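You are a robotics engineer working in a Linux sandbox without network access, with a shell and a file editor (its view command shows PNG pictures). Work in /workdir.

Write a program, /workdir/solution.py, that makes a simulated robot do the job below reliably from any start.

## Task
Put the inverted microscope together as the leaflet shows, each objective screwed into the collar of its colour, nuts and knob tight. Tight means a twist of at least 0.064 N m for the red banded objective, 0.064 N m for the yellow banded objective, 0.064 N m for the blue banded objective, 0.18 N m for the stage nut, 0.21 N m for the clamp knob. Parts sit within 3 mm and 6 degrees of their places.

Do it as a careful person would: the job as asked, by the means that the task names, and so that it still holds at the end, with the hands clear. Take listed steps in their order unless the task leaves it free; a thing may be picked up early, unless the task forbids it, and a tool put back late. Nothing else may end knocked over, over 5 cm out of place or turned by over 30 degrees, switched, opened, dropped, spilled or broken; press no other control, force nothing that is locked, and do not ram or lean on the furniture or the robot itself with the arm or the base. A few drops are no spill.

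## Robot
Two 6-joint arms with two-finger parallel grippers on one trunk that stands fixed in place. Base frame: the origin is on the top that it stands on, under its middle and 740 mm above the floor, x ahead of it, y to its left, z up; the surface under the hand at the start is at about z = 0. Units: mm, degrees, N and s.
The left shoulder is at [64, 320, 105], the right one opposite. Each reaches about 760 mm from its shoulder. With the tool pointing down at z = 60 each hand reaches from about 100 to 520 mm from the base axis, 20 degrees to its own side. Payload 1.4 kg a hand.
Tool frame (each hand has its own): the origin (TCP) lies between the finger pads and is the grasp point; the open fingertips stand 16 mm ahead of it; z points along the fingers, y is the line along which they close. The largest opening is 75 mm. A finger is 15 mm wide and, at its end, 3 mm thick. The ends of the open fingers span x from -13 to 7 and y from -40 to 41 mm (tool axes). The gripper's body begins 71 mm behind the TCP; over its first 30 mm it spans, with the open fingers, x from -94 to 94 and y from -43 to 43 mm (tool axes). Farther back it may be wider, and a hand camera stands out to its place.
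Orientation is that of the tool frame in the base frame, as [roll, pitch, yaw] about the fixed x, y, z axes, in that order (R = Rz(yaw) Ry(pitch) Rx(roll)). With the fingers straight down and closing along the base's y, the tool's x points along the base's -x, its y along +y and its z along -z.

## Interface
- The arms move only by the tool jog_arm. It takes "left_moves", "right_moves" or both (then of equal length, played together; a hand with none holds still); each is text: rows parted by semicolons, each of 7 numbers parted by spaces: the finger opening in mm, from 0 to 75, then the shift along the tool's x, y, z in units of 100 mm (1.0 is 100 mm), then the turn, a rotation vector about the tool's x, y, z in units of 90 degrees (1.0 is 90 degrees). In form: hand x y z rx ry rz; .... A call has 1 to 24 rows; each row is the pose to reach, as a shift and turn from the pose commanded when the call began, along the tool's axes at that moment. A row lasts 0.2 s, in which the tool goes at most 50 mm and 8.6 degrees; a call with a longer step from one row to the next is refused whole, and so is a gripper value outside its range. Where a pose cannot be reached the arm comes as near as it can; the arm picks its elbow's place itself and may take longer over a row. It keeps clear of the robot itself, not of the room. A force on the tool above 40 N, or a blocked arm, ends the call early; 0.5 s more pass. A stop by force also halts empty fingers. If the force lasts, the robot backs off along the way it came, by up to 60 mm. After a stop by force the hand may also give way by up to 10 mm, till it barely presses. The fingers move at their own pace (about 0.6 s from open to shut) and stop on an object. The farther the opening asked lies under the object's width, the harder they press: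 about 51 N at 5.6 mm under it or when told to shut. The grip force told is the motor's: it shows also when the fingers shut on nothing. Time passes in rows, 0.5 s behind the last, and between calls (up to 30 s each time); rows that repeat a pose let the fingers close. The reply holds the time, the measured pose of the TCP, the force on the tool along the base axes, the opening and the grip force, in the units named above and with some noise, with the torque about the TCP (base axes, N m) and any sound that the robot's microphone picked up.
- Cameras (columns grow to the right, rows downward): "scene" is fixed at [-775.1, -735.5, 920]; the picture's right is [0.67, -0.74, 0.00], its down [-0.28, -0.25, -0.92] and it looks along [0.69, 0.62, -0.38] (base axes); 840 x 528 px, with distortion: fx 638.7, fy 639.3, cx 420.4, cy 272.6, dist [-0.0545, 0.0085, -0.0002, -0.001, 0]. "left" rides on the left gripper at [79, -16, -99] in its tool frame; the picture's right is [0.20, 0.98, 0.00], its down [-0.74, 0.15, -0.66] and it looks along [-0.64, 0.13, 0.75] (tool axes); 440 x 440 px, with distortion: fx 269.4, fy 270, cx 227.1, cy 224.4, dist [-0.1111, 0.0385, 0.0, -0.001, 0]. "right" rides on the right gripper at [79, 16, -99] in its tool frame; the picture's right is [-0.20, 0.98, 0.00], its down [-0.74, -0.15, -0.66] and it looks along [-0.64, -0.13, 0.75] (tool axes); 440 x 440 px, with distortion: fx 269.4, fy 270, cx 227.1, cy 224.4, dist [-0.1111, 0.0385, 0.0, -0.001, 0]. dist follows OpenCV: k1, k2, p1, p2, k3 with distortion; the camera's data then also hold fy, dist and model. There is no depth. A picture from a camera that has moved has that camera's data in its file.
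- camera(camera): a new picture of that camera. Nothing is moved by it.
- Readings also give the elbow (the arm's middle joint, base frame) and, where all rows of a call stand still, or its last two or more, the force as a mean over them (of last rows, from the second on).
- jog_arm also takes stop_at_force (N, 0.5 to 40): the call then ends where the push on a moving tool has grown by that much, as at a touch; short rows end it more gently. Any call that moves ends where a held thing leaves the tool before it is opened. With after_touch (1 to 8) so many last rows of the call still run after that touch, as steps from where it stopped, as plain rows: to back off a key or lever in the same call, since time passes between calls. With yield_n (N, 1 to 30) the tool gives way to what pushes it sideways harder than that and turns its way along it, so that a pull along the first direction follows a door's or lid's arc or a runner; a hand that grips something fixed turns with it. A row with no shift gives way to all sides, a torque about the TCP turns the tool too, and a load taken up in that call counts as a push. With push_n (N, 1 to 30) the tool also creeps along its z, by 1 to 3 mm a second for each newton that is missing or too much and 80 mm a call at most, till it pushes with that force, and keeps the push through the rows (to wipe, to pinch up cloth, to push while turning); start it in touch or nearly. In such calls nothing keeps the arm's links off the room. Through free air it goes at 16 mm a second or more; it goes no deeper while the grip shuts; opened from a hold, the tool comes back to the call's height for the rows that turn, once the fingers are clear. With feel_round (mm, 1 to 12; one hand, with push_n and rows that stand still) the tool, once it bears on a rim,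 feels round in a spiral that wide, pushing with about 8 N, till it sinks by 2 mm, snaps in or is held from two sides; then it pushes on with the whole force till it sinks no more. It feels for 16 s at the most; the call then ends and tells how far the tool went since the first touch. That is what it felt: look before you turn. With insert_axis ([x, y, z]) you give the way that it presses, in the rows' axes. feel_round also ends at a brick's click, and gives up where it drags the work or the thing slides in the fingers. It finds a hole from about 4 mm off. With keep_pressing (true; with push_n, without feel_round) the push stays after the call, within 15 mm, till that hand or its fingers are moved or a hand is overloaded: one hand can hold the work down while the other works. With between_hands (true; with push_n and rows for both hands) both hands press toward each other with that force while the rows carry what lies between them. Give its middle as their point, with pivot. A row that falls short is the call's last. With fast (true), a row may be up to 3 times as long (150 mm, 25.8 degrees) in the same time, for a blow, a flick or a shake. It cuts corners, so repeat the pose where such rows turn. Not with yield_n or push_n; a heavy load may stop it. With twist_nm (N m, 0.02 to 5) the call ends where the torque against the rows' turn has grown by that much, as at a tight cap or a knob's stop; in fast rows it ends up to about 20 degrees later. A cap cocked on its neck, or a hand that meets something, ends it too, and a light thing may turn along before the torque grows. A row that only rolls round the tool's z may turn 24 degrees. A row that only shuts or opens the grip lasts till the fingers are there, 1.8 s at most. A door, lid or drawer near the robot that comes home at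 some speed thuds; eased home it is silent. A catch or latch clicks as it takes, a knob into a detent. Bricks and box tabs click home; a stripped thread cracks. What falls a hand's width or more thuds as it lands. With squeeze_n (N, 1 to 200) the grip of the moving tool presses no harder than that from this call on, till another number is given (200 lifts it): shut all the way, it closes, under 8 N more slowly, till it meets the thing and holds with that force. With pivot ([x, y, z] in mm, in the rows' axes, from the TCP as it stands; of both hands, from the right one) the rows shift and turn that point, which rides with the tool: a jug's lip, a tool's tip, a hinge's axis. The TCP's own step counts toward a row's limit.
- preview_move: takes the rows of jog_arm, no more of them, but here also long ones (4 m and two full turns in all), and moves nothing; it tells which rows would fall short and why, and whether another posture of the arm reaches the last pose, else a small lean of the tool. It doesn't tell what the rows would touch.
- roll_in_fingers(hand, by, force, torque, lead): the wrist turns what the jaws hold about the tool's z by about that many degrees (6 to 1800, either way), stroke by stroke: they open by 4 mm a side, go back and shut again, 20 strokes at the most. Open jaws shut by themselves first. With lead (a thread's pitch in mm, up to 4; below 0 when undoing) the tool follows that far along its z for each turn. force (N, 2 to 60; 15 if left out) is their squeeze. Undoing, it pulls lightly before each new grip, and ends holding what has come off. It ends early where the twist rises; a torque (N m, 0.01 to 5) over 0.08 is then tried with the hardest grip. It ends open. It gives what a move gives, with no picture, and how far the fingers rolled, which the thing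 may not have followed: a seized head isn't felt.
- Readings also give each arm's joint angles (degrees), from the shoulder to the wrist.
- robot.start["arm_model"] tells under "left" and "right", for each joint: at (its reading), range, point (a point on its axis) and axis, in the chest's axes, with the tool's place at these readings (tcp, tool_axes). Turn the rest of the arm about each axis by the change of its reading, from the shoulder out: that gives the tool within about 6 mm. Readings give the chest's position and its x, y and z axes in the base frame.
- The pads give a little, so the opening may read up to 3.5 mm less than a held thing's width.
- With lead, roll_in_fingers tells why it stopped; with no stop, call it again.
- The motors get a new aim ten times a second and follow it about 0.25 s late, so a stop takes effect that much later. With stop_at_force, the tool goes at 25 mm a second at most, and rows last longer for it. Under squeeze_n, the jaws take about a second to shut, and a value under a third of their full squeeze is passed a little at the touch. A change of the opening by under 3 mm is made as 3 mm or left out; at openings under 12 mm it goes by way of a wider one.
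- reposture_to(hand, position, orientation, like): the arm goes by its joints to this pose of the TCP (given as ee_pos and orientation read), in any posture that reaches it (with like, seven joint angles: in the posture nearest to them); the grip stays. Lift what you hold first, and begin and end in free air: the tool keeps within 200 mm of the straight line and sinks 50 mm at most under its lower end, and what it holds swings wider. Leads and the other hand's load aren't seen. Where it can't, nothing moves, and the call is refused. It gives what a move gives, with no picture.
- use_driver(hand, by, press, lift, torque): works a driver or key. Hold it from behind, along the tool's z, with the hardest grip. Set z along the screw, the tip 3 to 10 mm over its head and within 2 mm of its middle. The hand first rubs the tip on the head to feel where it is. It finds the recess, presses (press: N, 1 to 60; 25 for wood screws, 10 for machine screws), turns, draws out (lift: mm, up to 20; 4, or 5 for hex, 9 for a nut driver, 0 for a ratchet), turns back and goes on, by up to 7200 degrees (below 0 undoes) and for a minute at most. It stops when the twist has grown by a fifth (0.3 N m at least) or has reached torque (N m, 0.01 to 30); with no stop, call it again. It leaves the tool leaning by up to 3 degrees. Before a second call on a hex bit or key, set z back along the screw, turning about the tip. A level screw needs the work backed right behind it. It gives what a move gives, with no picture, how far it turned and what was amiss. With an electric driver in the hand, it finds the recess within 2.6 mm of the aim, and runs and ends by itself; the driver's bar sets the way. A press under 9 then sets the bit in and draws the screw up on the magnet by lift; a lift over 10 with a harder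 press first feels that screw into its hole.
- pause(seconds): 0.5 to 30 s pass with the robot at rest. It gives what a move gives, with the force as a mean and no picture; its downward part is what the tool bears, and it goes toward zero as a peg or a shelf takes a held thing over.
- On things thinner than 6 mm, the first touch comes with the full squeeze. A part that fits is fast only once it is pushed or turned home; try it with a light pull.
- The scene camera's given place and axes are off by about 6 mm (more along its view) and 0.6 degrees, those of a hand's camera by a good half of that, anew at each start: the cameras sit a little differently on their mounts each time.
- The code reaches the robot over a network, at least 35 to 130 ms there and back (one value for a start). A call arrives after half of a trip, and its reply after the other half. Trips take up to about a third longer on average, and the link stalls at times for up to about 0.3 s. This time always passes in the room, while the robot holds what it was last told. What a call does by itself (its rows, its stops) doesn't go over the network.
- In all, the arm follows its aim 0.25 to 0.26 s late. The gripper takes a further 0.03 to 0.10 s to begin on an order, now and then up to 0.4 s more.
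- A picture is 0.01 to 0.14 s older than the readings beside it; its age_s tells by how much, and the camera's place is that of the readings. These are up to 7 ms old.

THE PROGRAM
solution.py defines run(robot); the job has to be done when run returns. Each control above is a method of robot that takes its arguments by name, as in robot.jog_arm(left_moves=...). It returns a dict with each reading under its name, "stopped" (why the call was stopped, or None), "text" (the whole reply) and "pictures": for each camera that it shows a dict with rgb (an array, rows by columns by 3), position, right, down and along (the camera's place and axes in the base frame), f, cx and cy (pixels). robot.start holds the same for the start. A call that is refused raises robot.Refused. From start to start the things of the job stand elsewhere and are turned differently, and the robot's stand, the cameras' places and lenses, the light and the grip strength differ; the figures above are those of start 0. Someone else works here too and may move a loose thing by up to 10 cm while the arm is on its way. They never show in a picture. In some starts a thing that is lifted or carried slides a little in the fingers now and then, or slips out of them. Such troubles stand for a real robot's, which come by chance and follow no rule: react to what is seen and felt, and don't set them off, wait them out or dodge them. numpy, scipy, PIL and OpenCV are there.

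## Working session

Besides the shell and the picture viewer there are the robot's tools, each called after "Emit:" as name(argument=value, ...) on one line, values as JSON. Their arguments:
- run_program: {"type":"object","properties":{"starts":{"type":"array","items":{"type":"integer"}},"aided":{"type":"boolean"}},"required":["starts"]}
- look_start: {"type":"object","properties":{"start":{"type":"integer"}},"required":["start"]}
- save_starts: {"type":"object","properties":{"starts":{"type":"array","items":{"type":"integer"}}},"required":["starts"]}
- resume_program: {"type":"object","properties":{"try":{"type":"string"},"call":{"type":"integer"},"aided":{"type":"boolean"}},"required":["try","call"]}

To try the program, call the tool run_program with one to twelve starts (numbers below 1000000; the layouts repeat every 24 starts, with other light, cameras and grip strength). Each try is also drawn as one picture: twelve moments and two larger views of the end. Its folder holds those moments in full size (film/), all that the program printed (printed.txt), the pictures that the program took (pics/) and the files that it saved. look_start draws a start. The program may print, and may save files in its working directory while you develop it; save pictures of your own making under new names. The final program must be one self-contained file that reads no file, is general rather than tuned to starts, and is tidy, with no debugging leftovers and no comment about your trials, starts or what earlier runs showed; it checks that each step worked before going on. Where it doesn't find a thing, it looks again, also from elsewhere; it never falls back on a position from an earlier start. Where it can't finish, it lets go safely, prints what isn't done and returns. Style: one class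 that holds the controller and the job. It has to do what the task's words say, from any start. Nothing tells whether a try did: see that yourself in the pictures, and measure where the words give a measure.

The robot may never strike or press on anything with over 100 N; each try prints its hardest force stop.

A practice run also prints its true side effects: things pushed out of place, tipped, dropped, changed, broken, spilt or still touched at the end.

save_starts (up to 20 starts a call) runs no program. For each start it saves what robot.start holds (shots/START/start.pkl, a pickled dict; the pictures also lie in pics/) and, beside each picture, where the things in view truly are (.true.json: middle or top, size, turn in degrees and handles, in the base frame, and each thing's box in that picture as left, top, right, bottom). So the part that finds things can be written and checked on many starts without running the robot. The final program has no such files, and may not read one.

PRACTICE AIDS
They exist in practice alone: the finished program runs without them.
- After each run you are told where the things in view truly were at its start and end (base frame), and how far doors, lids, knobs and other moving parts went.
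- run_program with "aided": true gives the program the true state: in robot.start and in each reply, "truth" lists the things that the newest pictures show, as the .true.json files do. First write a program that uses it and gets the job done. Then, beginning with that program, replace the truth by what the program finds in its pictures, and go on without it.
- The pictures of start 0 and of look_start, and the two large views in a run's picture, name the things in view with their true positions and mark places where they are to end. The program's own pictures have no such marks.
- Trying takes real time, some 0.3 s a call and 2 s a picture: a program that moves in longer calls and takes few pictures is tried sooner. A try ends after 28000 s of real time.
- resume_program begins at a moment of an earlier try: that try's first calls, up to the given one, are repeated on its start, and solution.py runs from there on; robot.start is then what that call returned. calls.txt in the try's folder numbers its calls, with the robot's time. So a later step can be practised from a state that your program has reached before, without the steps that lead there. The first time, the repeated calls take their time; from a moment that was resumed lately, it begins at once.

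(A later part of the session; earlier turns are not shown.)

```bash
cd /workdir; wc -l src/*; cat src/a_head.py
```

```text
   572 src/a_head.py
   653 src/b_see.py
   260 src/c_move.py
   492 src/d_job.py
  1977 total
"""Puts the inverted microscope together as its leaflet shows.

The hand cameras are matched against models of the stand, the parts and the
fingers. One Kalman filter turns those matches into the poses of all things and
into the errors of both arms, so every picture also improves the calibration.
Lengths are in mm and angles in degrees; poses are 4 x 4 matrices.
"""
from types import SimpleNamespace as Record

import cv2
import numpy as np
from scipy.sparse.csgraph import shortest_path
from scipy.spatial import cKDTree
from scipy.spatial.transform import Rotation

X, Y, Z = np.eye(3)


# ---------------------------------------------------------------- poses

def pose(place=(0, 0, 0), turn=(0, 0, 0)):
    """Pose from a position and a rotation vector; both may be stacks."""
    place, turn = np.broadcast_arrays(np.asarray(place, float), np.asarray(turn, float))
    out = np.zeros(place.shape[:-1] + (4, 4))
    out[..., :3, :3] = Rotation.from_rotvec(np.radians(turn).reshape(-1, 3)).as_matrix().reshape(place.shape + (3,))
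    out[..., :3, 3] = place
    out[..., 3, 3] = 1
    return out


def spin(axis, angle):
    return pose(turn=np.multiply.outer(angle, axis))


def shift(axis, length):
    return pose(np.multiply.outer(length, axis))


def twist(six):
    return pose(six[..., :3], six[..., 3:])


def untwist(frame):
    turn = Rotation.from_matrix(frame[..., :3, :3].reshape(-1, 3, 3)).as_rotvec(degrees=True)
    return np.concatenate([frame[..., :3, 3], turn.reshape(frame.shape[:-2] + (3,))], -1)


def inverse(frame):
    return np.linalg.inv(frame)


def carry(frame, points):
    """Points given in a frame, expressed in the frame's parent."""
    return np.asarray(points, float) @ np.swapaxes(frame[..., :3, :3], -1, -2) + frame[..., None, :3, 3]


def norm(vectors):
    return np.linalg.norm(vectors, axis=-1)


def unit(vectors):
    return vectors / np.maximum(norm(vectors), 1e-9)[..., None]


def screws(frame):
    """World motions (velocity at the origin, turn) for 1 mm or 1 degree along each axis of a frame."""
    axes = frame[:3, :3]
    return np.block([[axes, np.cross(frame[:3, 3], np.radians(axes).T).T], [0 * axes, np.radians(axes)]])


def grid(*ranges):
    return np.stack(np.meshgrid(*ranges, indexing='ij'), -1).reshape(-1, len(ranges))


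# ---------------------------------------------------------------- models

# Colour of each material against the table's: log red/green, log blue/green and
# log brightness, then the spread of the hue and of the brightness.
COLOURS = np.array([
    [0., 0., -.05, .05, .35],
    [.02, -.01, -.05, .07, .55],
    [.06, -.08, 0., .045, .5],
    [.02, 0., -1.25, .12, .45],
    [.9, -.06, -.7, .4, .6],
    [.22, -1.1, -.1, .45, .6],
    [-.45, .5, -.5, .27, .6],
    [.27, -.85, -.2, .35, .85],
    [-.65, -.48, -.7, .3, .7],
    [-.9, .02, -.55, .3, .5],
    [.48, .05, -.2, .22, .6],
    [.04, -.05, .35, .05, .4]])
TABLE, STEEL, CREAM, BLACK, RED, YELLOW, BLUE, BRASS, GREEN, TEAL, PINK, PAPER = range(len(COLOURS))
SOFT = 'no sharp edge'


def lathe(*profile, frame=np.eye(4), solid=True):
    """A turned body. The profile runs up its outside and down its inside: (radius, height, material onward)."""
    origin, (across, along, axis) = frame[:3, 3], frame[:3, :3].T
    cones = [[*origin, *axis, *a[:2], *b[:2], a[2]] for a, b in zip(profile, profile[1:])]
    arcs = [[*origin + axis * z, *across * r, *along * r] for r, z, *rest in profile if r and SOFT not in rest]
    radii, heights = np.array([point[:2] for point in profile]).T
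    middle = frame @ shift(Z, (heights.max() + heights.min()) / 2)
    return dict(cones=cones, arcs=arcs, solids=[[*inverse(middle)[:3].flat, radii.max(), 0, np.ptp(heights) / 2]] * solid)


def corners(x0, x1, y, z):
    return np.array([(x0, -y, z), (x1, -y, z), (x1, y, z), (x0, y, z)], float)


def band(first, second, material, edges=''):
    """Four faces between two rings of corners, with edges on the first ring (a), the second (b) or between (c)."""
    a, b = np.roll(first, -1, 0), np.roll(second, -1, 0)
    ends = dict(a=np.c_[first, a], b=np.c_[second, b], c=np.c_[first, second])
    return dict(quads=np.c_[first, a, b, second, [material] * 4], lines=[line for key in edges for line in ends[key]])


def block(x0, x1, y, z0, z1, material, edges='abc', hole=None, solid=True):
    """A box, with an upright rectangular hole (half length, half width) if one is given."""
    top, x = corners(x0, x1, y, z1), (x0 + x1) / 2
    dx, dy = hole or (0, 0)
    mouth = corners(x - dx, x + dx, dy, z1)
    pieces = [band(corners(x0, x1, y, z0), top, material, edges), band(top, mouth, material, 'b' * bool(hole))]
    if hole:
        pieces.append(band(mouth, corners(x - dx, x + dx, dy, z0), material))
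    box = [*pose((-x, 0, -(z0 + z1) / 2))[:3].flat, (x1 - x0) / 2, y, (z1 - z0) / 2]
    return merged(*pieces, dict(solids=[box] * solid))


def merged(*pieces):
    widths = dict(cones=11, quads=13, arcs=9, lines=6, solids=15)
    return {key: np.array([row for piece in pieces for row in piece.get(key, ())], float).reshape(-1, width)
            for key, width in widths.items()}


def model(*pieces):
    """Faces (cones, quads), edges (arcs, lines), solids to keep clear of, and a ball round it all."""
    body = Record(**merged(*pieces))
    ends = np.r_[body.cones[:, [0, 1, 2, 3, 4, 5, 6, 7]], body.cones[:, [0, 1, 2, 3, 4, 5, 8, 9]]]
    points = np.r_[ends[:, :3] + ends[:, 3:6] * ends[:, 7:], body.quads[:, :12].reshape(-1, 3)]
    reach = np.r_[ends[:, 6], np.zeros(4 * len(body.quads))]
    body.centre = (points.min(0) + points.max(0)) / 2
    body.radius = (norm(points - body.centre) + reach).max()
    return body


def moved(body, frame):
    """A model after a rigid move."""
    def turned(rows, offset=0):
        return (rows.reshape(-1, 3) @ frame[:3, :3].T + offset).reshape(rows.shape)

    cones, quads, arcs, solids, origin = body.cones, body.quads, body.arcs, body.solids, frame[:3, 3]
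    return model(dict(cones=np.c_[turned(cones[:, :3], origin), turned(cones[:, 3:6]), cones[:, 6:]],
                      quads=np.c_[turned(quads[:, :12], origin), quads[:, 12:]],
                      arcs=np.c_[turned(arcs[:, :3], origin), turned(arcs[:, 3:])], lines=turned(body.lines, origin),
                      solids=np.c_[(solids[:, :12].reshape(-1, 3, 4) @ inverse(frame)).reshape(-1, 12), solids[:, 12:]]))


def edge_points(body, eye, density):
    """Points, tangents and curve numbers of a model's edges and outlines, about `density` to a radian of view."""
    walls = body.cones[body.cones[:, 9] > body.cones[:, 7]]
    origin, axis, (r0, z0, r1, z1) = walls[:, :3], walls[:, 3:6], walls[:, 6:10].T[..., None]
    height = ((eye - origin) * axis).sum(1, keepdims=True)
    toward = eye - origin - axis * height
    cos = np.clip((r0 + (r1 - r0) * (height - z0) / (z1 - z0)) / (norm(toward)[:, None] + 1e-6), -1, 1)
    lines = [body.lines]
    for side in (1, -1):
        out = unit(toward) * cos + side * np.cross(axis, unit(toward)) * np.sqrt(1 - cos ** 2)
        lines.append(np.c_[origin + axis * z0 + out * r0, origin + axis * z1 + out * r1][abs(cos[:, 0]) < .99])
    lines = np.vstack(lines)
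    curves = np.r_[body.arcs, np.c_[lines[:, :3], lines[:, 3:] - lines[:, :3], 0 * lines[:, :3]]]
    is_arc = np.arange(len(curves)) < len(body.arcs)
    length = norm(curves[:, 3:6]) * np.where(is_arc, 2 * np.pi, 1)
    counts = np.clip(np.round(length * density / norm(curves[:, :3] - eye)), 0, 70).astype(int)
    curve = np.repeat(np.arange(len(curves)), counts)
    t = ((np.arange(len(curve)) - (np.cumsum(counts) - counts)[curve] + .5) / counts[curve])[:, None]
    start, u, v = np.split(curves[curve], 3, axis=1)
    cos, sin, is_arc = np.cos(2 * np.pi * t), np.sin(2 * np.pi * t), is_arc[curve, None]
    return start + np.where(is_arc, u * cos + v * sin, u * t), unit(np.where(is_arc, v * cos - u * sin, u)), curve


def hits(body, eye, rays):
    """Distance to the first face of a model along each ray, and that face's material."""
    with np.errstate(all='ignore'):
        axis, offset, (r0, z0, r1, z1) = body.cones[:, 3:6], eye - body.cones[:, :3], body.cones[:, 6:10].T
        height, climb = (offset * axis).sum(1), rays @ axis.T
        ee, ed, dd = (offset ** 2).sum(1) - height ** 2, rays @ offset.T - climb * height, 1 - climb ** 2
        slope = (r1 - r0) / (z1 - z0)
        radius = r0 + slope * (height - z0)
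        a, b = dd - (slope * climb) ** 2, ed - radius * slope * climb
        root = np.sqrt(b * b - a * (ee - radius ** 2) - .05 * abs(a))
        flat = (z0 - height) / climb
        r = np.sqrt(ee + 2 * flat * ed + flat ** 2 * dd)
        cones = np.where((z0 == z1) & ((r - r0) * (r - r1) <= 0) & (flat > 0), flat, np.inf)
        for t in ((-b - root) / a, (root - b) / a):
            z = height + t * climb
            cones = np.where(((z - z0) * (z - z1) <= 0) & (t > 0) & (t < cones), t, cones)
        quad = body.quads[:, :12].reshape(-1, 4, 3) - eye
        normal = np.cross(quad[:, 2] - quad[:, 0], quad[:, 3] - quad[:, 1])
        t = (quad[:, 0] * normal).sum(1) / (rays @ normal.T)
        side = [rays @ np.cross(quad[:, i - 1], quad[:, i]).T for i in range(4)]
        within = (np.minimum.reduce(side) >= -1e-6) | (np.maximum.reduce(side) <= 1e-6)
        depths = np.c_[cones, np.where(within & (t > 0), t, np.inf)]
    return depths.min(1), np.r_[body.cones[:, 10], body.quads[:, 12]].astype(int)[depths.argmin(1)]


TUBES = [pose((-138.9, y, 121.5), -25 * Y) for y in (32, -32)]
STUDS = [(-67.5, 62), (67.5, -62)]
LAMP_RING = shift(X, -112.5)
COLLARS = {RED: spin(Z, 180) @ shift(X, 28), YELLOW: spin(Z, 60) @ shift(X, 28), BLUE: spin(Z, -60) @ shift(X, 28)}


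def stand_model():
    """The stand, seen from the middle of its four posts; x points from the eyepiece tubes to the pillar's socket."""
    pieces = [block(-155.1, 140.7, 75, 0, 44, CREAM, ''), block(-149.1, 134.7, 69, 44, 50, CREAM, ''),
              lathe((19.85, 50, STEEL, SOFT), (19.85, 52.2, STEEL), (0, 52.2), frame=shift(X, 28)),
              block(22, 34, 4, 52, 62.3, STEEL), block(90.8, 134.4, 25.8, 50, 99.8, CREAM, hole=(13.15, 16.16)),
              block(-150, -97, 59.6, 50, 77, CREAM, ''), block(-106, -97, 59.6, 77, 106, CREAM, ''),
              band(corners(-150, -97, 59.6, 77), corners(-98, -97, 59.6, 107), CREAM)]
    for side, x, tube in zip((1, -1), (-149.1, 134.7), TUBES):
        rounding = dict(solid=False)
        pieces += [
            lathe((6, -147, CREAM, SOFT), (6, 132, SOFT), frame=pose((0, 69 * side, 44), 90 * Y), **rounding),
            lathe((6, -67, CREAM, SOFT), (6, 67, SOFT), frame=pose((x, 0, 44), 90 * X), **rounding),
            lathe((14.86, -31.7, BLACK), (14.86, 0, BLACK), (11.7, 0, BLACK), (11.7, -25, BLACK, SOFT), (0, -25), frame=tube),
            lathe((18.9, 75, BLACK), (18.9, 87.2, BLACK), (0, 87.2), frame=pose((-67.6, 0, 28), -90 * side * X)),
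            dict(lines=[(-140, 75.2 * side, z, 125, 75.2 * side, z) for z in (8, 10.9)])]
    pieces += [lathe((6.95, 50, STEEL), (6.95, 110, STEEL), (0, 110), frame=pose((x, y, 0)))
               for x in (67.5, -67.5) for y in (62, -62)]
    pieces += [lathe((3, 110, STEEL, SOFT), (3, 131.3, STEEL, SOFT), (0, 132), frame=pose((x, y, 0))) for x, y in STUDS]
    return model(*pieces)


def finger_model(side):
    """One finger in the tool's axes, with its pad at y = 0."""
    def ring(z, far, thick):
        return np.array([(6.6, 0, z), (6.6, side * thick, z), (far, side * thick, z), (far, side * (8 - z) / 18, z)])

    rings = [ring(15.5, -3.5, 2.3), ring(-12.5, -28.7, 7.1), ring(-56, -68.3, 25.3), ring(-64, -75, 25.3)]
    lines = np.array([(6.6, 2.92, 12, 6.6, 6.68, -9), (6.9, 8.37, -16, 6.6, 23.71, -52),
                      (-10.05, -.29, 8, -58.22, 2.77, -45)])
    return model(*[band(a, b, BLACK) for a, b in zip(rings, rings[1:])], dict(lines=lines * ([1, side, 1] * 2)))


def objective_model(height, colour):
    return model(lathe((8.2, 0, BRASS), (8.2, 5, STEEL, SOFT), (11.3, 5, STEEL), (11.2, height - 14, colour),
                       (11.2, height - 8, STEEL), (11.2, height - 7.2, STEEL, SOFT), (4.9, height, STEEL),
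                       (2.7, height, BLACK), (0, height)))


def nut_model(radius, height, material):
    ribs = radius + .38
    return model(lathe((radius - 6, 0, material), (radius - 6, 4, material, SOFT), (radius, 4, material),
                       (ribs, 4.8, material, SOFT), (ribs, height - .8, material, SOFT), (radius, height, material),
                       (3, height, BLACK), (0, height)))


def leaflet_model():
    """The board on its easel, with the dark patch of its last drawing. It leans back along x."""
    board = shift(Z, 4.4) @ spin(Y, -60)
    sheet, patch = carry(board, corners(0, 302, 210.3, 0)), carry(board @ shift(Y, -146.5), corners(20, 72.2, 27.3, .9))
    return model(dict(quads=[[*sheet.flat, PAPER], [*patch.flat, BLACK]],
                      lines=np.r_[np.c_[sheet, np.roll(sheet, 1, 0)], np.c_[patch, np.roll(patch, 1, 0)]],
                      solids=[[*inverse(board @ pose((151, 0, -20)))[:3].flat, 158, 218, 25],
                              [*pose((-110, 0, -20))[:3].flat, 90, 210, 20]]))


FINGERS = [finger_model(1), finger_model(-1)]
PALM = model(block(-94, 8, 70, -110, -62, BLACK, ''), band(corners(-94, 8, 70, -62), corners(-94, 8, 0, -62), BLACK))
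MODELS = {
    'stand': stand_model(),
    'leaflet': leaflet_model(),
    'nosepiece': model(
        lathe((42.75, 0, STEEL), (42.75, 6.1, STEEL), (0, 6.1)),
        lathe((10.6, 6.1, BLACK), (10.6, 25, BLACK), (0, 25)),
        *[lathe((14.2, 6.1, colour), (14.2, 12.75, colour), (9.24, 12.75, colour), (9.24, 6.1), frame=frame)
          for colour, frame in COLLARS.items()]),
    'red objective': objective_model(33, RED),
    'yellow objective': objective_model(39, YELLOW),
    'blue objective': objective_model(45, BLUE),
    'stage plate': model(
        band(corners(-80, 80, 75, 0), corners(-80, 80, 75, 10), BLACK, 'abc'),
        band(corners(-80, 80, 75, 10), corners(-30, 30, 30, 10), BLACK),
        lathe((45, 10, BLACK, SOFT), (24.3, 10, BLACK), (22, 7, BLACK, SOFT), (22, 0), solid=False),
        *[lathe((3.6, 10, BLACK), (3.6, 0, SOFT), frame=pose((x, y, 0)), solid=False) for x, y in STUDS],
        dict(solids=block(-80, 80, 75, 0, 10, BLACK)['solids'])),
    'stage nut': nut_model(13, 14, BRASS),
    'dish ring': model(lathe((21.6, 0, STEEL), (21.6, 7, STEEL, SOFT), (29, 7, STEEL), (29, 17, STEEL), (18.8, 17, STEEL),
                             (18, 12, STEEL, SOFT), (13.85, 12, STEEL), (13.85, 0))),
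    'culture dish': model(lathe((17.6, 1.2, PINK), (17.6, 6.1, PINK), (0, 6.1)),
                          dict(solids=lathe((17.5, 0, PINK), (17.5, 13))['solids'])),
    'lamp pillar': model(block(-13, 13, 16, 0, 146, CREAM), block(-8.05, 8.05, 11, 146, 165.4, STEEL),
                         band(corners(-8.05, 8.05, 11, 165.4), corners(-6.6, 6.6, 9.5, 166.9), STEEL, 'b'),
< truncated lines 298-309 >
... TEAL, SOFT), (20.4, 42, TEAL, SOFT), (20.4, 0, TEAL), (24.75, 0, TEAL),
                                (24.75, 43.8, TEAL), (18.9, 50, TEAL), (0, 50))),
    'eyepiece': model(lathe((11.3, 0, STEEL), (11.3, 22, BLACK, SOFT), (14.9, 22, BLACK), (14.9, 32.2, STEEL),
                            (14.9, 34.6, BLACK), (14.9, 44, BLACK), (12.4, 44, BLACK, SOFT), (12.4, 53, BLACK, SOFT),
                            (11.6, 54, BLACK), (7.9, 54, STEEL), (0, 54))),
    'eyecup': model(lathe((16.4, 0, BLACK), (16.4, 12, BLACK, SOFT), (19, 14.4, BLACK), (19, 20, BLACK),
                          (15.5, 20, BLACK, SOFT), (14.3, 18.2, BLACK), (13, 12, BLACK, SOFT), (13, .7))),
}


# ---------------------------------------------------------------- the arms

# Each joint's place in the frame before it, and its axis: heading, shoulder,
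# elbow, wrist pitch, wrist side, roll.
JOINTS = [((0, 0, 0), Z), ((20, 0, 105), Y), ((0, 0, 264), Y), ((-60, 0, 245), Y), ((0, 0, 74), -X), ((0, 0, 0), Z)]
TOOL = pose((44, 0, 165.9))
LIMITS = np.array([(-140, 140), (-86, 116), (5, 172), (-86, 86), (-85, 85), (-115, 115)])
MIDDLE = np.array([0, 20, 90, 60, 0, 0])

# An arm's errors, as slices of its share of the filter's state: a small shift
# and turn ahead of each joint and of the tool, each joint's gain, bend and
# sag, the camera's mount, each joint's play, and the drift that none of these explain.
LINKS = slice(0, 42)
GAIN, BEND, SAG, MOUNT, PLAY, DRIFT = (slice(first, first + 6) for first in range(42, 78, 6))
ARM_SPREAD = np.r_[
    [0] * 6, (.5, .5, .5, .15, 2, .15), (.5, .5, .5, .15, 2, .15), (.5, .5, .5, .15, 2, .15),
    (.5, .5, .5, 2, .15, .15), (.5, .5, .5, .15, .15, 2), (.5, .5, .5, .15, .15, .15),
    [1.] * 6, [.3] * 6, (0, .3, .3, .3, 0, 0), (3, 3, 4, .25, .25, .25),
    (.14, .04, .04, .06, .1, .1), (.33, .33, .33, .1, .1, .1)]
# All places are reckoned from the left arm's foot, so the right one's takes up the errors of both.
FOOT_SPREAD = {'left': (0, 0, 3, 1, 1, 0), 'right': (22, 4, 3, 1, 1, 3)}


def chain(base, joints, errors=np.zeros(len(ARM_SPREAD))):
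    """Frames of the six joints and of the tool. Joints or errors may be stacks."""
    offset = (joints - MIDDLE) / 100
    lean = np.sin(np.radians(np.cumsum(joints * [0, 1, 1, 1, 0, 0], -1)))
    load = np.cumsum(lean[..., ::-1] * [0, 0, .3, .5, .5, 0], -1)[..., ::-1]
    joints = joints + errors[..., GAIN] * offset + errors[..., BEND] * offset ** 2 + errors[..., SAG] * load + errors[..., PLAY]
    slips = twist(errors[..., LINKS].reshape(errors.shape[:-1] + (7, 6)))
    frames = [base]
    for i, (place, axis) in enumerate(JOINTS):
        frames.append(frames[-1] @ pose(place) @ slips[..., i, :, :] @ spin(axis, joints[..., i]))
    return frames[1:] + [frames[-1] @ TOOL @ slips[..., 6, :, :] @ twist(errors[..., DRIFT])]


def solve(base, tool):
    """Joint angles for tool poses, and how many degrees they have to spare (below zero: out of reach)."""
    wrist = inverse(base) @ tool @ inverse(TOOL)
    place = wrist[..., :3, 3]
    heading = np.degrees(np.arctan2(place[..., 1], place[..., 0]))
    axes = spin(Z, -heading) @ wrist
    pitch = np.arctan2(axes[..., 0, 2], axes[..., 2, 2]) % (2 * np.pi)
    side = np.degrees(np.arcsin(np.clip(axes[..., 1, 2], -1, 1)))
    roll = np.degrees(np.arctan2(-axes[..., 0, 1] * np.cos(pitch) + axes[..., 2, 1] * np.sin(pitch),
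                                 axes[..., 0, 0] * np.cos(pitch) - axes[..., 2, 0] * np.sin(pitch)))
    out, up = axes[..., 0, 3] - 20 - 74 * np.sin(pitch), axes[..., 2, 3] - 105 - 74 * np.cos(pitch)
    upper, fore = 264, np.hypot(60, 245)
    bend = np.arccos(np.clip((out ** 2 + up ** 2 - upper ** 2 - fore ** 2) / (2 * upper * fore), -1, 1))
    shoulder = np.degrees(np.arctan2(out, up) - np.arctan2(fore * np.sin(bend), upper + fore * np.cos(bend)))
    elbow = np.degrees(bend + np.arctan2(60, 245))
    joints = np.stack([heading, shoulder, elbow, np.degrees(pitch) - shoulder - elbow, side, roll], -1)
    spare = np.minimum(joints - LIMITS[:, 0], LIMITS[:, 1] - joints).min(-1)
    return joints, np.minimum(spare, np.degrees(bend) - 15)


def finger_balls():
    """Balls (x, y, z, radius) that fill the finger on the +y side, with its pad at y = 0."""
    balls = []
    for z in (14.3, 11, 7, 2.5, -3, -9, -16, -25, -36, -52):
        radius = np.interp(-z, (-15.5, 12.5, 56), (2.3, 7.1, 25.3)) / 2
        far = -3.5 + .9 * (z - 15.5) + radius
        balls += [(x, radius, z, radius) for x in np.linspace(6.6 - radius, far, 2 + int((6.6 - far) / (3.5 + 1.5 * radius)))]
    return np.array(balls)


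FINGER_BALLS = finger_balls()
PALM_BALLS = np.array([(x, y, -84, 21) for x in (-74, -44, -12) for y in (-26, 0, 26)]
                      + [(-90, y, -62, 7) for y in (-30, -10, 10, 30)]
                      + [(-44, 0, -120, 38), (-44, 0, -160, 38), (10, 0, -112, 22), (44, 0, -112, 22), (76, 0, -108, 20)])
# Balls of the links: the joint whose frame carries each, its place there and its radius.
LINK_BALLS = np.array([(0, 0, 0, 25, 50), (0, 0, 0, 65, 45)] + [(1, 0, 0, z, 42) for z in range(0, 265, 44)]
                      + [(2, -60, 0, z, 40) for z in range(20, 246, 45)] + [(3, 0, 0, 37, 40), (3, 0, 0, 74, 40)], float)
TRUNK = np.array([(0, 0, z, 55) for z in range(0, 500, 40)], float)
FOOT_PLATE = np.array([(0, 70, 0, 45), (0, -70, 0, 45)], float)


def hand_balls(gap, camera):
    finger = FINGER_BALLS + [0, gap / 2, 0, 0]
    return np.r_[finger, finger * [1, -1, 1, 1], PALM_BALLS, [[*camera[:3, 3], 20]]]


def cover(body, frame):
    """Small balls along the edges of a model at a pose."""
    points = edge_points(body, np.array([300., 200, 300]), 60)[0]
    return np.pad(carry(frame, points[::len(points) // 60 + 1]), ((0, 0), (0, 1)), constant_values=1)


def link_balls(frames):
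    return np.concatenate([carry(frames[joint], LINK_BALLS[LINK_BALLS[:, 0] == joint, 1:4]) for joint in range(4)], -2)


def between(points, radii, balls):
    """Least room between stacks of balls and other balls."""
    squares = ((points ** 2).sum(-1)[..., None] + (balls[..., None, :, :3] ** 2).sum(-1)
               - 2 * points @ np.swapaxes(balls[..., :3], -1, -2))
    return (np.sqrt(abs(squares)) - radii[:, None] - balls[..., None, :, 3]).min((-1, -2))


# ---------------------------------------------------------------- pictures

def project(view, points):
    """Pixels of points given in the camera's frame."""
    depth = np.maximum(points[..., 2], 1)
    x, y = points[..., 0] / depth, points[..., 1] / depth
    r = np.minimum(x * x + y * y, 2.5)
    k1, k2, p1, p2 = view.distortion[:4].tolist()
    (fx, _, cx), (_, fy, cy) = view.lens[:2].tolist()
    scale = 1 + (k1 + k2 * r) * r + 2 * (p1 * y + p2 * x)
    return np.stack([(x * scale + p2 * r) * fx + cx, (y * scale + p1 * r) * fy + cy], -1)


def rays_of(view, pixels):
    flat = cv2.undistortPoints(np.asarray(pixels, float).reshape(-1, 1, 2), view.lens, view.distortion)[:, 0]
    return unit(np.c_[flat, np.ones(len(flat))])


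def in_picture(view, pixels):
    return ((pixels > 4) & (pixels < np.array(view.image.shape[1::-1]) - 5)).all(-1)


def sample(image, pixels):
    pixels = pixels.astype(np.float32)
    return cv2.remap(image, pixels[..., 0], pixels[..., 1], cv2.INTER_CUBIC, borderMode=cv2.BORDER_REPLICATE)


def cast(scene, rays):
    """Depth, material and owner of what each ray from the camera meets. The scene lists (model, pose in the camera)."""
    depth, material, owner = np.full(len(rays), np.inf), np.full(len(rays), TABLE), np.full(len(rays), -1)
    for index, (body, frame) in enumerate(scene):
        centre = carry(frame, [body.centre])[0]
        spare = centre @ centre - body.radius ** 2
        near = np.flatnonzero(rays @ centre > (np.sqrt(spare) if spare > 0 else -np.inf))
        if len(near):
            distance, found = hits(body, inverse(frame)[:3, 3], rays[near] @ frame[:3, :3])
            first = distance < depth[near]
            depth[near[first]], material[near[first]], owner[near[first]] = distance[first], found[first], index
    return depth, material, owner


def subset(record, keep):
    return Record(**{key: value[keep] for key, value in vars(record).items()})


def thinned(edges, count):
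    return subset(edges, slice(None, None, len(edges.curve) // count + 1))


def slack_for(body):
    """Pixels by which a coarse search for a model may miss its edges."""
    return 2 if body.radius < 80 else 4 if body.radius < 150 else 5


def trace(view, scene, subjects, spacing=4., aside=2., framed=True):
    """The edge points of some of a scene's things that the camera should see, with the materials on both sides."""
    focal, parts = view.lens[0, 0], []
    for index in subjects:
        body, frame = scene[index]
        local, tangent, curve = edge_points(body, inverse(frame)[:3, 3], focal / spacing)
        parts.append((local, carry(frame, local), tangent @ frame[:3, :3].T, curve + 1000 * index))
    local, point, tangent, curve = map(np.concatenate, zip(*parts))
    pixel, distance = project(view, point), norm(point)
    along = project(view, point + .1 * tangent) - pixel
    edges = Record(local=local, point=point, pixel=pixel, normal=unit(along)[:, ::-1] * [1, -1], curve=curve, owner=curve // 1000)
    edges = subset(edges, (point[:, 2] > 20) & (norm(along) * distance > .025 * focal) & (in_picture(view, pixel) | (not framed)))
    edges = subset(edges, cast(scene, unit(edges.point))[0] > norm(edges.point) - .8)
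    step = np.c_[edges.normal, 0 * edges.curve] * edges.point[:, 2:] * aside / focal
    depth, material, owner = (x.reshape(2, -1).T for x in cast(scene, unit(np.r_[edges.point - step, edges.point + step])))
    edges.sides = material
    covered = (owner != edges.owner[:, None]) & (depth < norm(edges.point)[:, None] - 5)
    return subset(edges, ~covered.any(1))


def colour_steps(edges):
    """The change of log colour to expect across each edge."""
    red, blue, light = COLOURS[:, :3].T
    colours = np.c_[red, 0 * red, blue] + (light - (red + blue) / 3)[:, None]
    return colours[edges.sides[:, 1]] - colours[edges.sides[:, 0]]


def elbow_room(edges):
    """Pixels from each edge point to the next parallel edge that could be taken for it, backward and forward."""
    a, b = cKDTree(edges.pixel).query_pairs(9, output_type='ndarray').T
    a, b = np.r_[a, b], np.r_[b, a]
    strong, apart, normal = norm(colour_steps(edges)) > .5, edges.pixel[b] - edges.pixel[a], edges.normal[a]
    across = (apart * normal).sum(1)
    rival = ((edges.curve[a] != edges.curve[b]) & (abs((normal * edges.normal[b]).sum(1)) > .9)
             & (norm(apart) ** 2 - across ** 2 < 6) & ~strong[a])
    room = np.full((len(strong), 2), 99.)
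    np.minimum.at(room, (a[rival], (across[rival] > 0).astype(int)), abs(across[rival]))
    return room


def measure(view, edges, pixel, reach, room=None):
    """Offset along the normal to the likeliest edge in the picture, and a weight from 0 (none) to 1 (clear)."""
    steps = np.arange(-reach - 1, reach + 1.01, .5)
    line = pixel[:, None] + edges.normal[:, None] * steps[:, None]
    profile = sum(sample(view.image, line + edges.normal[:, None, ::-1] * [k, -k]) for k in (-1.2, 0, 1.2)) / 3
    slope, expected = profile[:, 2:] - profile[:, :-2], colour_steps(edges)
    signed = (slope * unit(expected)[:, None]).sum(2)
    strength = np.where(norm(expected)[:, None] > .5, np.maximum(signed, 0), norm(slope)) / np.sqrt(3) / view.grain
    before, here, after, steps = strength[:, :-2], strength[:, 1:-1], strength[:, 2:], steps[2:-2]
    peak = (here >= before) & (here > after) & (here > 1) & in_picture(view, line[:, 2:-2])
    if room is not None:
        peak &= (steps > -room[:, :1] / 2) & (steps < room[:, 1:] / 2)
    merit = peak * np.sqrt(np.minimum(here, 12)) * np.exp(-.5 * (steps / (.6 * reach)) ** 2)
    best = np.arange(len(pixel)), merit.argmax(1)
    fine = .25 * (before - after)[best] / np.minimum((before + after - 2 * here)[best], -1e-6)
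    return np.where(merit[best] > 0, steps[best[1]] + fine, reach), np.minimum(here[best] / 5, 1) * (merit[best] > 0)


def hues(image):
    """Log red/green, log blue/green and log brightness of each pixel."""
    logs = np.log(cv2.GaussianBlur(image, (0, 0), .7) + 8)
    return np.dstack([logs[..., 0] - logs[..., 1], logs[..., 2] - logs[..., 1], np.log(np.exp(logs).mean(2))])


def likeness(view, slack):
    """Maps of how well each pixel, or one within `slack`, shows each material and each of eight edge directions.

    With a wide slack, edges count less in clutter.
    """
    if slack not in view.maps:
        tone = hues(view.image) - view.table
        maps = [1 / (1 + (((tone[..., :2] - colour[:2]) ** 2).sum(2) / colour[3] ** 2
                          + ((tone[..., 2] - colour[2]) / colour[4]) ** 2) ** 2 / 6) for colour in COLOURS.astype(np.float32)]
        smooth = cv2.GaussianBlur(view.image, (0, 0), .6)
        across, down = (cv2.Sobel(smooth, cv2.CV_32F, *order, scale=1 / 8) for order in ((1, 0), (0, 1)))
        pixels = np.dstack(np.meshgrid(*map(np.arange, view.image.shape[1::-1])))
        for angle in np.arange(8) * np.pi / 8:
            cos, sin = float(np.cos(angle)), float(np.sin(angle))
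            steep = norm(across * cos + down * sin)
            crest = np.all([steep >= sample(steep, pixels + [k * cos, k * sin]) for k in (1, -1)], 0)
            clear = (steep - 1.3 * norm(down * cos - across * sin)) / view.grain
            maps.append(crest * np.clip(clear / 1.5 - .2, 0, 1))
        disc = cv2.getStructuringElement(cv2.MORPH_ELLIPSE, (2 * slack + 1,) * 2)
        near = np.array([cv2.dilate(m, disc) for m in maps[len(COLOURS):]])
        maps[len(COLOURS):] = near * (1 - .5 * (slack > 3) * np.roll(near, 4, 0))
        view.maps[slack] = np.array([cv2.GaussianBlur(m, (0, 0), .5 * slack) for m in maps], np.float32)
    return view.maps[slack]


def rate(view, edges, frames, slack):
    """How well traced edges agree with the picture at each of many poses in the camera, from 0 to 1."""
    maps = likeness(view, slack)
    pixel = project(view, carry(frames, edges.local).astype(np.float32))
    shown = in_picture(view, pixel)

    def read(layer, where):
        u, v = np.clip(where + .5, 0, np.array(maps.shape[:0:-1]) - 1).astype(int).transpose(2, 0, 1)
        return maps[layer, v, u], view.open[v, u]

    direction = np.round(np.arctan2(edges.normal[:, 1], edges.normal[:, 0]) * 8 / np.pi).astype(int) % 8
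    edge, free = read(direction + len(COLOURS), pixel)
    colour = [read(edges.sides[:, i], pixel + k * (slack + 1) * edges.normal)[0] for i, k in enumerate((-1, 1))]
    weight = np.where(edges.sides[:, 0] == edges.sides[:, 1], .4, 1)
    seen = weight * shown * free
    agreement = (.15 + .85 * edge) * (.1 + .9 * colour[0]) ** .5 * (.1 + .9 * colour[1]) ** .5
    return (agreement * seen).sum(1) / (.75 * seen.sum(1) + .25 * weight.sum() + 2)
```

```bash
cd /workdir; sed -n 1,330p src/b_see.py
```

```text
# ---------------------------------------------------------------- the job

STOCK = {kind: 2 if kind in ('stage nut', 'eyepiece', 'eyecup') else 1 for kind in MODELS}
# Turn about its own axis after which a thing looks the same (others: any turn).
PERIOD = {'stand': 360, 'leaflet': 360, 'nosepiece': 360, 'lamp arm': 360, 'stage plate': 180, 'lamp pillar': 180}


def job_step(name, kind, host, seat, depth, twist=0., lead=1., rest=0., hover=16.):
    """A part, what it goes on, its final pose there, how far it slides on, and how much higher it is brought.

    A screwed part also has the torque that makes it tight, its lead, and the height at which its thread takes.
    """
    return Record(name=name, kind=kind, host=host, seat=seat, depth=depth, twist=twist, lead=lead, rest=rest,
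                  clear=depth + hover, tilt=np.eye(4))


def table_step(kind, spot):
    return job_step(kind, kind, None, spot, 0, hover=RISE)


# How far a part is lifted straight up before it travels.
RISE = 66
STEPS = [
    job_step('nosepiece', 'nosepiece', 'stand', pose((28, 0, 52.2)), 10.1),
    *[job_step(kind, kind, 'nosepiece', COLLARS[colour] @ shift(Z, 7.75), 5, .064, .75, 2.3)
      for kind, colour in (('red objective', RED), ('yellow objective', YELLOW), ('blue objective', BLUE))],
    job_step('stage plate', 'stage plate', 'stand', shift(Z, 110), 22),
    *[job_step(f'stage nut {i + 1}', 'stage nut', 'stand', pose((x, y, 120)), 12, .18, 1, 6) for i, (x, y) in enumerate(STUDS)],
    job_step('dish ring', 'dish ring', 'stage plate', shift(Z, 3), 7),
    job_step('culture dish', 'culture dish', 'dish ring', shift(Z, 12), 5),
    job_step('lamp pillar', 'lamp pillar', 'stand', pose((112.5, 0, 49.3)), 50.5),
    job_step('lamp arm', 'lamp arm', 'lamp pillar', shift(Z, 146), 21, hover=30),
    job_step('clamp knob', 'clamp knob', 'lamp pillar', shift(Z, 168), 13, .21, 1, 6),
    job_step('condenser', 'condenser', 'lamp arm', LAMP_RING @ shift(Z, -19.9), 36.2),
    job_step('light filter', 'light filter', 'condenser', shift(Z, 42.3), 5.7),
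    job_step('lamp housing', 'lamp housing', 'lamp arm', LAMP_RING @ shift(Z, 16.3), 12),
    *[job_step(f'eyepiece {i + 1}', 'eyepiece', 'stand', tube @ shift(Z, -22), 22) for i, tube in enumerate(TUBES)],
    *[job_step(f'eyecup {i + 1}', 'eyecup', f'eyepiece {i + 1}', shift(Z, 44), 10) for i in range(2)]]

ALONG, ACROSS, ROUND = (0, 180), (90, 270), range(0, 360, 15)


def grip_at(tip, width, turns=ROUND, ahead=0., aside=0., handicap=0, skew=0, cant=0, slack=16, squeeze=200, squash=0):
    """A grip: the fingertips' height, the part's width there, the hand's headings and its offset from the part's axis.

    With a skew the fingers come down that much out of line, and turn the part as they close.
    With a cant the hand leans that much to its side. The fingers open wider than the part by the slack.
    """
    gap = min(width + slack + .6 * abs(skew), 75)
    tip = max(tip, 2 + gap / 2 * np.sin(np.radians(abs(cant))))
    return Record(place=(ahead, aside, tip), tip=tip, width=width, turns=np.array(turns), handicap=handicap, skew=skew,
                  cant=cant, squeeze=squeeze, squash=squash, gap=gap)


GRIPS = {
    'nosepiece': [grip_at(15, 21.2)],
    'red objective': [grip_at(18.6, 22.5)],
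    'yellow objective': [grip_at(20, 22.5)],
    'blue objective': [grip_at(24, 22.5)],
    'stage plate': [grip_at(2, 52.5, ALONG, aside=y) for y in (48.5, -48.5)]
                   + [grip_at(2, 57.5, ACROSS, aside=y, handicap=3) for y in (51, -51)],
    'stage nut': [grip_at(4, 26)],
    'dish ring': [grip_at(9, 58)],
    'culture dish': [grip_at(6.8, 35, squeeze=8)],
    'lamp pillar': [grip_at(z, width, turns) for z in (104, 120) for width, turns in ((32, ALONG), (26, ACROSS))],
    'lamp arm': [grip_at(3, 22.6, [0], -50), grip_at(3, 22.6, [180], 50), grip_at(16.3, 35.7, ACROSS)],
    'clamp knob': [grip_at(4, 32)],
    'condenser': [grip_at(38, 39.7)],
    'light filter': [grip_at(7.5, 31.6, squeeze=20)],
    'lamp housing': [grip_at(22, 49.5)],
    'eyepiece': [grip_at(29, 29.7)],
    'eyecup': [grip_at(13, 7, aside=y, squeeze=30) for y in (16.2, -16.2)]}
PITCHES = np.array([0, 7, 14, 21, 28, 35, 40, 45, 50])
# The middle of the finger pads, in the tool's axes.
PAD = shift(Z, 10)
# Spread of a roughly known pose on the table, and how far seated parts may lean.
ON_TABLE = (30, 30, .1, .1, .1, 15)
LEAN = {'stand': .02, 'lamp pillar': .12, 'lamp arm': .7}
# How far the parts that screws bear on may shift and turn in their seats between two pictures.
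SEAT_PLAY = {'nosepiece': (.2, .2, 0, .1, .1, 1.2), 'stage plate': (.25, .25, .1, .05, .05, .2),
             'lamp pillar': (.1, .1, 0, .1, .1, .3), 'lamp arm': (.15, .15, .2, .4, .4, .4)}
# A leaning hand gives way outward at a touch, so parts with little lead-in are aimed this much short of their seat.
UNDERSHOOT = {'lamp arm': 1, 'clamp knob': .6, 'light filter': .6}
# Reach in pixels of each stage of a wide edge match.
WIDE = (7, 6, 5, 4, 3, 2, 2)
# Travelling heights before and after the tall things are found.
HIGH, LOW = 195, 62
# Heights at which a fallen part can lie: the table, the stand's deck and the stage plate.
LEVELS = (0, 50, 120)

# The postures in which things can rest. Each has a model of its own, the part's pose in it,
# and the posture that is a quarter turn nearer to upright.
POSTURES = {kind: Record(part=kind, rest=np.eye(4), nearer=None) for kind in MODELS}
# Upright and upside down, by each other: from afar the two look much the same.
LOOK_ALIKE = {}


def add_posture(kind, part, rest, nearer):
    POSTURES[kind], MODELS[kind] = Record(part=part, rest=rest, nearer=nearer), moved(MODELS[part], rest)


def on_its_side(part, along, height, width, slant=0., roll=0, **softness):
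    """A lying part is gripped some way along its axis, which is at some height there and may slant; or by its ends."""
    kind, tip, half = part + (' on its edge' if roll else ' on its side'), max(height - 8.5, 2), MODELS[part].centre[2]
    add_posture(kind, part, shift(Z, height) @ spin(Y, slant - 90) @ pose(-along * Z, roll * Z), part)
    GRIPS[kind] = [grip_at(tip, width, ALONG, skew=skew, handicap=1.2 * abs(skew), **softness) for skew in (0, 25, -25)]
    if half < 30:
        askew = min(25, 250 / half)
        GRIPS[kind] += [grip_at(tip, width, ALONG, skew=skew, cant=cant, slack=9, handicap=30 + abs(skew), **softness)
                        for cant in (18, -18) for skew in (0, 25, -25)]
        GRIPS[kind] += [grip_at(tip, 2 * half, [90 * side], ahead, side * (half - along), skew=skew, slack=16 - abs(ahead),
                                handicap=20 + 2 * abs(ahead) + abs(skew), squeeze=20)
                        for side in (1, -1) for ahead, skew in ((0, 0), *grid((5, -5), (0, askew, -askew)))]
    PERIOD[kind] = 360


def upside_down(part, height, width, **softness):
    kind = part + ' upside down'
    add_posture(kind, part, shift(Z, 2 * MODELS[part].centre[2]) @ spin(Y, 180), part + ' on its side')
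    GRIPS[kind] = [grip_at(max(height - 8.5, 2), width, **softness)]
    LOOK_ALIKE[part], LOOK_ALIKE[kind] = kind, part


on_its_side('red objective', 19, 11.3, 22.5)
on_its_side('yellow objective', 22, 11.3, 22.5)
on_its_side('blue objective', 26, 11.3, 22.5)
on_its_side('stage nut', 11, 13, 26)
on_its_side('dish ring', 13, 29, 58)
on_its_side('clamp knob', 12, 16, 32)
on_its_side('lamp pillar', 112, 13, 32)
on_its_side('lamp pillar', 112, 16, 26, roll=90)
on_its_side('condenser', 42, 20.5, 39.7, 8.9)
on_its_side('light filter', 11, 15.8, 31.6, squeeze=20)
on_its_side('lamp housing', 32, 24.8, 49.5)
on_its_side('eyepiece', 36, 14.9, 29.7)
on_its_side('eyecup', 17, 19.2, 38, 10.2, squeeze=7, squash=24)
upside_down('stage nut', 10.5, 26)
upside_down('dish ring', 10.5, 58)
upside_down('clamp knob', 11, 32)
upside_down('condenser', 30, 29.5)
upside_down('light filter', 11, 31.6, squeeze=20)
upside_down('lamp housing', 30, 49.5)
upside_down('eyepiece', 24, 29.7)
upside_down('eyecup', 17, 32.8, squeeze=7, squash=19)


def grip_poses(style, pitches):
    """Hand poses for a grip, by lean about the fingers' closing line and by heading."""
    pitch = pitches[:, None]
    lowest = 5.5 * np.cos(np.radians(pitch)) + 6.6 * np.sin(np.radians(abs(pitch)))
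    lean = spin(X, style.cant) @ spin(Y, 180 - pitch)
    return spin(Z, style.turns) @ pose(style.place) @ shift(Z, lowest) @ lean @ inverse(PAD)


def idle_turn(kind, offset):
    """The share of a pose's turn about z that makes no difference to a kind of thing."""
    turn = np.degrees(np.arctan2(offset[1, 0] - offset[0, 1], offset[0, 0] + offset[1, 1]))
    return PERIOD[kind] * round(turn / PERIOD[kind]) if kind in PERIOD else turn


class Assembler:
    """Controls both arms, keeps track of all things, and does the job."""

    def __init__(self, robot):
        self.robot = robot
        self.state, self.cov = np.zeros(0), np.zeros((0, 0))
        self.things = [Record(part=kind, kind=kind, frame=None, carrier=None, trust=0, proven=False, last=None, fell=False,
                              tight=False, slots=self.new_slots(ON_TABLE))
                       for kind, count in STOCK.items() for _ in range(count)]
        self.arms = [self.new_arm(name) for name in ('left', 'right')]
        self.note(robot.start)
        self.fitted = {}
        self.random = np.random.default_rng(0)
        cells = grid(np.arange(0, 760, 25), np.arange(-950, 951, 25), [15])
        self.cells = cells[self.in_work_area(cells)]
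        self.unseen, self.searching = np.ones(len(self.cells)), False

    # ------------------------------------------------------------ the filter

    def new_slots(self, spread):
        start = len(self.state)
        self.state, self.cov = np.pad(self.state, (0, len(spread))), np.pad(self.cov, (0, len(spread)))
        slots = np.arange(start, len(self.state))
        self.cov[slots, slots] = np.square(spread)
        return slots

    def new_arm(self, name):
        start = self.robot.start
        foot = np.add(start['arm_model'][name]['point'][0], start['chest position'])
        read = self.read_pose(start, name)
        slots = self.new_slots(np.r_[FOOT_SPREAD[name], ARM_SPREAD[6:]])
        return Record(name=name, base=pose((*foot[:2], 0)), slots=slots, aim=read, last_look=read,
                      mount=inverse(read) @ self.camera_pose(start['pictures'][name]), opening=75., opened=75.,
                      table=None, held=None, entry=None, way_out=None, blocked=np.zeros((0, 6)), parked=False)

    @staticmethod
    def read_pose(reply, name):
        turn = Rotation.from_euler('xyz', reply[name + '_orientation'], degrees=True)
        return pose(reply[name + '_ee_pos'], turn.as_rotvec(degrees=True))

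    @staticmethod
    def camera_pose(picture):
        turn = Rotation.from_matrix(np.transpose([picture[key] for key in ('right', 'down', 'along')]))
        return pose(picture['position'], turn.as_rotvec(degrees=True))

    def note(self, reply):
        for arm in self.arms:
            arm.read, arm.gap = self.read_pose(reply, arm.name), reply[arm.name + '_finger_gap']
            arm.force, arm.torque = (np.array(reply[arm.name + key]) for key in ('_contact_force', '_wrist_torque'))

    def tool(self, arm, state=None):
        """Where a hand truly is."""
        state = self.state if state is None else state
        return chain(arm.base, solve(arm.base, arm.read)[0], state[..., arm.slots])[-1]

    def camera(self, arm, state=None):
        state = self.state if state is None else state
        return self.tool(arm, state) @ arm.mount @ twist(state[..., arm.slots[MOUNT]])

    def place_of(self, thing, state=None):
        """Where a thing truly is. It rests on the table, in a hand or on the stand."""
        if thing.frame is None:
            raise RuntimeError(f'the {thing.kind} is not where it was')
        state = self.state if state is None else state
        own = thing.frame @ twist(state[thing.slots])
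        if thing.carrier is None:
            return own
        return (self.tool if self.is_arm(thing.carrier) else self.place_of)(thing.carrier, state) @ own

    def centre_of(self, thing, state=None):
        return carry(self.place_of(thing, state), [MODELS[thing.kind].centre])[0]

    def is_arm(self, carrier):
        return any(carrier is arm for arm in self.arms)

    def put(self, thing, frame, spread, carrier=None, axes=None):
        """Start a thing's estimate afresh at a pose in its carrier. The spread is along its own axes or along `axes`."""
        thing.frame, thing.carrier = frame, carrier
        self.state[thing.slots] = self.cov[thing.slots] = self.cov[:, thing.slots] = 0
        root = np.linalg.solve(screws(frame), screws(frame if axes is None else axes)) * spread
        self.cov[np.ix_(thing.slots, thing.slots)] = root @ root.T

    def ancestry(self, thing):
        """A thing and all that carries it."""
        if thing is None or self.is_arm(thing):
            return []
        return [thing] + self.ancestry(thing.carrier)

    def motions(self, state):
        """For each hand, camera and thing: the world motion that each entry of the state gives it."""
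        found = {}
        for arm in self.arms:
            nudged = np.tile(state, (len(arm.slots), 1))
            nudged[np.arange(len(arm.slots)), arm.slots] += .01
            for key, locate in ((id(arm), self.tool), (arm.name, self.camera)):
                here, found[key] = locate(arm, state), np.zeros((6, len(state)))
                found[key][:, arm.slots] = screws(here) @ untwist(inverse(here) @ locate(arm, nudged)).T / .01
        for thing in sorted(self.known(), key=lambda thing: len(self.ancestry(thing))):
            found[id(thing)] = found.get(id(thing.carrier), np.zeros((6, len(state)))).copy()
            found[id(thing)][:, thing.slots] = screws(self.place_of(thing, state))
        return found

    def known(self, part=None):
        return [thing for thing in self.things
                if part in (None, thing.part) and all(link.frame is not None for link in self.ancestry(thing))]

    # ------------------------------------------------------------ seeing

    def picture(self, arm):
        """Take a picture, and let the drift forget as much as the hand has moved since the last one."""
        shot = self.robot.camera(camera=arm.name)['pictures'][arm.name]
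        arm.read = self.camera_pose(shot) @ inverse(arm.mount)
        moved, arm.last_look = untwist(inverse(arm.last_look) @ arm.read), arm.read
        keep, slots = np.exp(-.6 - norm(moved[:3]) / 100 - norm(moved[3:]) / 30), arm.slots[PLAY.start:]
        self.state[slots] *= keep
        self.cov[slots] *= keep
        self.cov[:, slots] *= keep
        self.cov[slots, slots] += (1 - keep ** 2) * ARM_SPREAD[PLAY.start:] ** 2
        image = cv2.GaussianBlur(np.asarray(shot['rgb'], np.float32), (0, 0), .6)
        noise = np.median(norm(image[:200, 2:] - image[:200, :-2]))
        view = Record(arm=arm, image=image, grain=max(.6 * noise, .008 * np.median(image[:200])), maps={}, merit={},
                      lens=np.array([[shot['f'], 0, shot['cx']], [0, shot['fy'], shot['cy']], [0, 0, 1]]),
                      distortion=np.array(shot['dist'], float))
        rows, columns = image.shape[:2]
        pixels = grid(np.arange(2, rows, 4), np.arange(2, columns, 4))[:, ::-1]
        rays, camera = rays_of(view, pixels), self.camera(arm)
        owner = cast(self.scene(arm, self.state), rays)[2]
        hand = ((owner >= 0) & (owner < 3)).reshape(-1, len(range(2, columns, 4))).astype(np.uint8)
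        view.open = cv2.dilate(cv2.resize(hand, (columns, rows), interpolation=cv2.INTER_NEAREST), np.ones((7, 7))) == 0
        bare = pixels[(owner < 0) & self.in_work_area(self.on_level(camera, rays, 0)) & view.open[pixels[:, 1], pixels[:, 0]]]
        if len(bare) > 1500 or arm.table is None:
            arm.table = np.median(hues(image)[bare[:, 1], bare[:, 0]], 0)
        view.table = arm.table
        return view

    @staticmethod
    def on_level(camera, rays, height):
        """Where rays from a camera meet a level plane."""
        rays = rays @ camera[:3, :3].T
        return camera[:3, 3] + rays * ((height - camera[2, 3]) / np.minimum(rays[:, 2], -1e-3))[:, None]

    def in_work_area(self, points):
        reach = np.array([norm(points[..., :2] - arm.base[:2, 3]) for arm in self.arms])
        return (reach.min(0) < 700) & (reach.min(0) > 90) & (norm(points[..., :2]) > 70) & (points[..., 0] > -20)

    def scene(self, arm, state):
        """Models and poses in a hand's camera: its fingers, its palm, then all known things."""
        seen_from = inverse(self.camera(arm, state))
        tool = seen_from @ self.tool(arm, state)
        hand = [(finger, tool @ shift(Y, side * arm.gap / 2)) for finger, side in zip(FINGERS, (1, -1))] + [(PALM, tool)]
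        return hand + [(MODELS[thing.kind], seen_from @ self.place_of(thing, state)) for thing in self.known()]

    def index_of(self, thing):
        return 3 + [other is thing for other in self.known()].index(True)

    def match(self, view, things, reaches=(3, 2.5, 2, 2), fingers=False, guess=None):
        """Fit the state to a picture's edges, without yet believing it.

        `guess` maps points in the camera to where a coarse search has found them.
        """
        arm, state = view.arm, self.state.copy()
        owners = [arm] * 3 + self.known()
        subjects = [i for i, owner in enumerate(owners) if any(owner is thing for thing in things) or i < 2 * fingers]
        motions, cov = self.motions(state), self.cov
        for stage, reach in enumerate([None] * (guess is not None) + list(reaches)):
            scene, camera = self.scene(arm, state), self.camera(arm, state)
            if stage % 2 == 0 or stage == 1 and guess is not None:
                edges = subjects and trace(view, scene, subjects)
```

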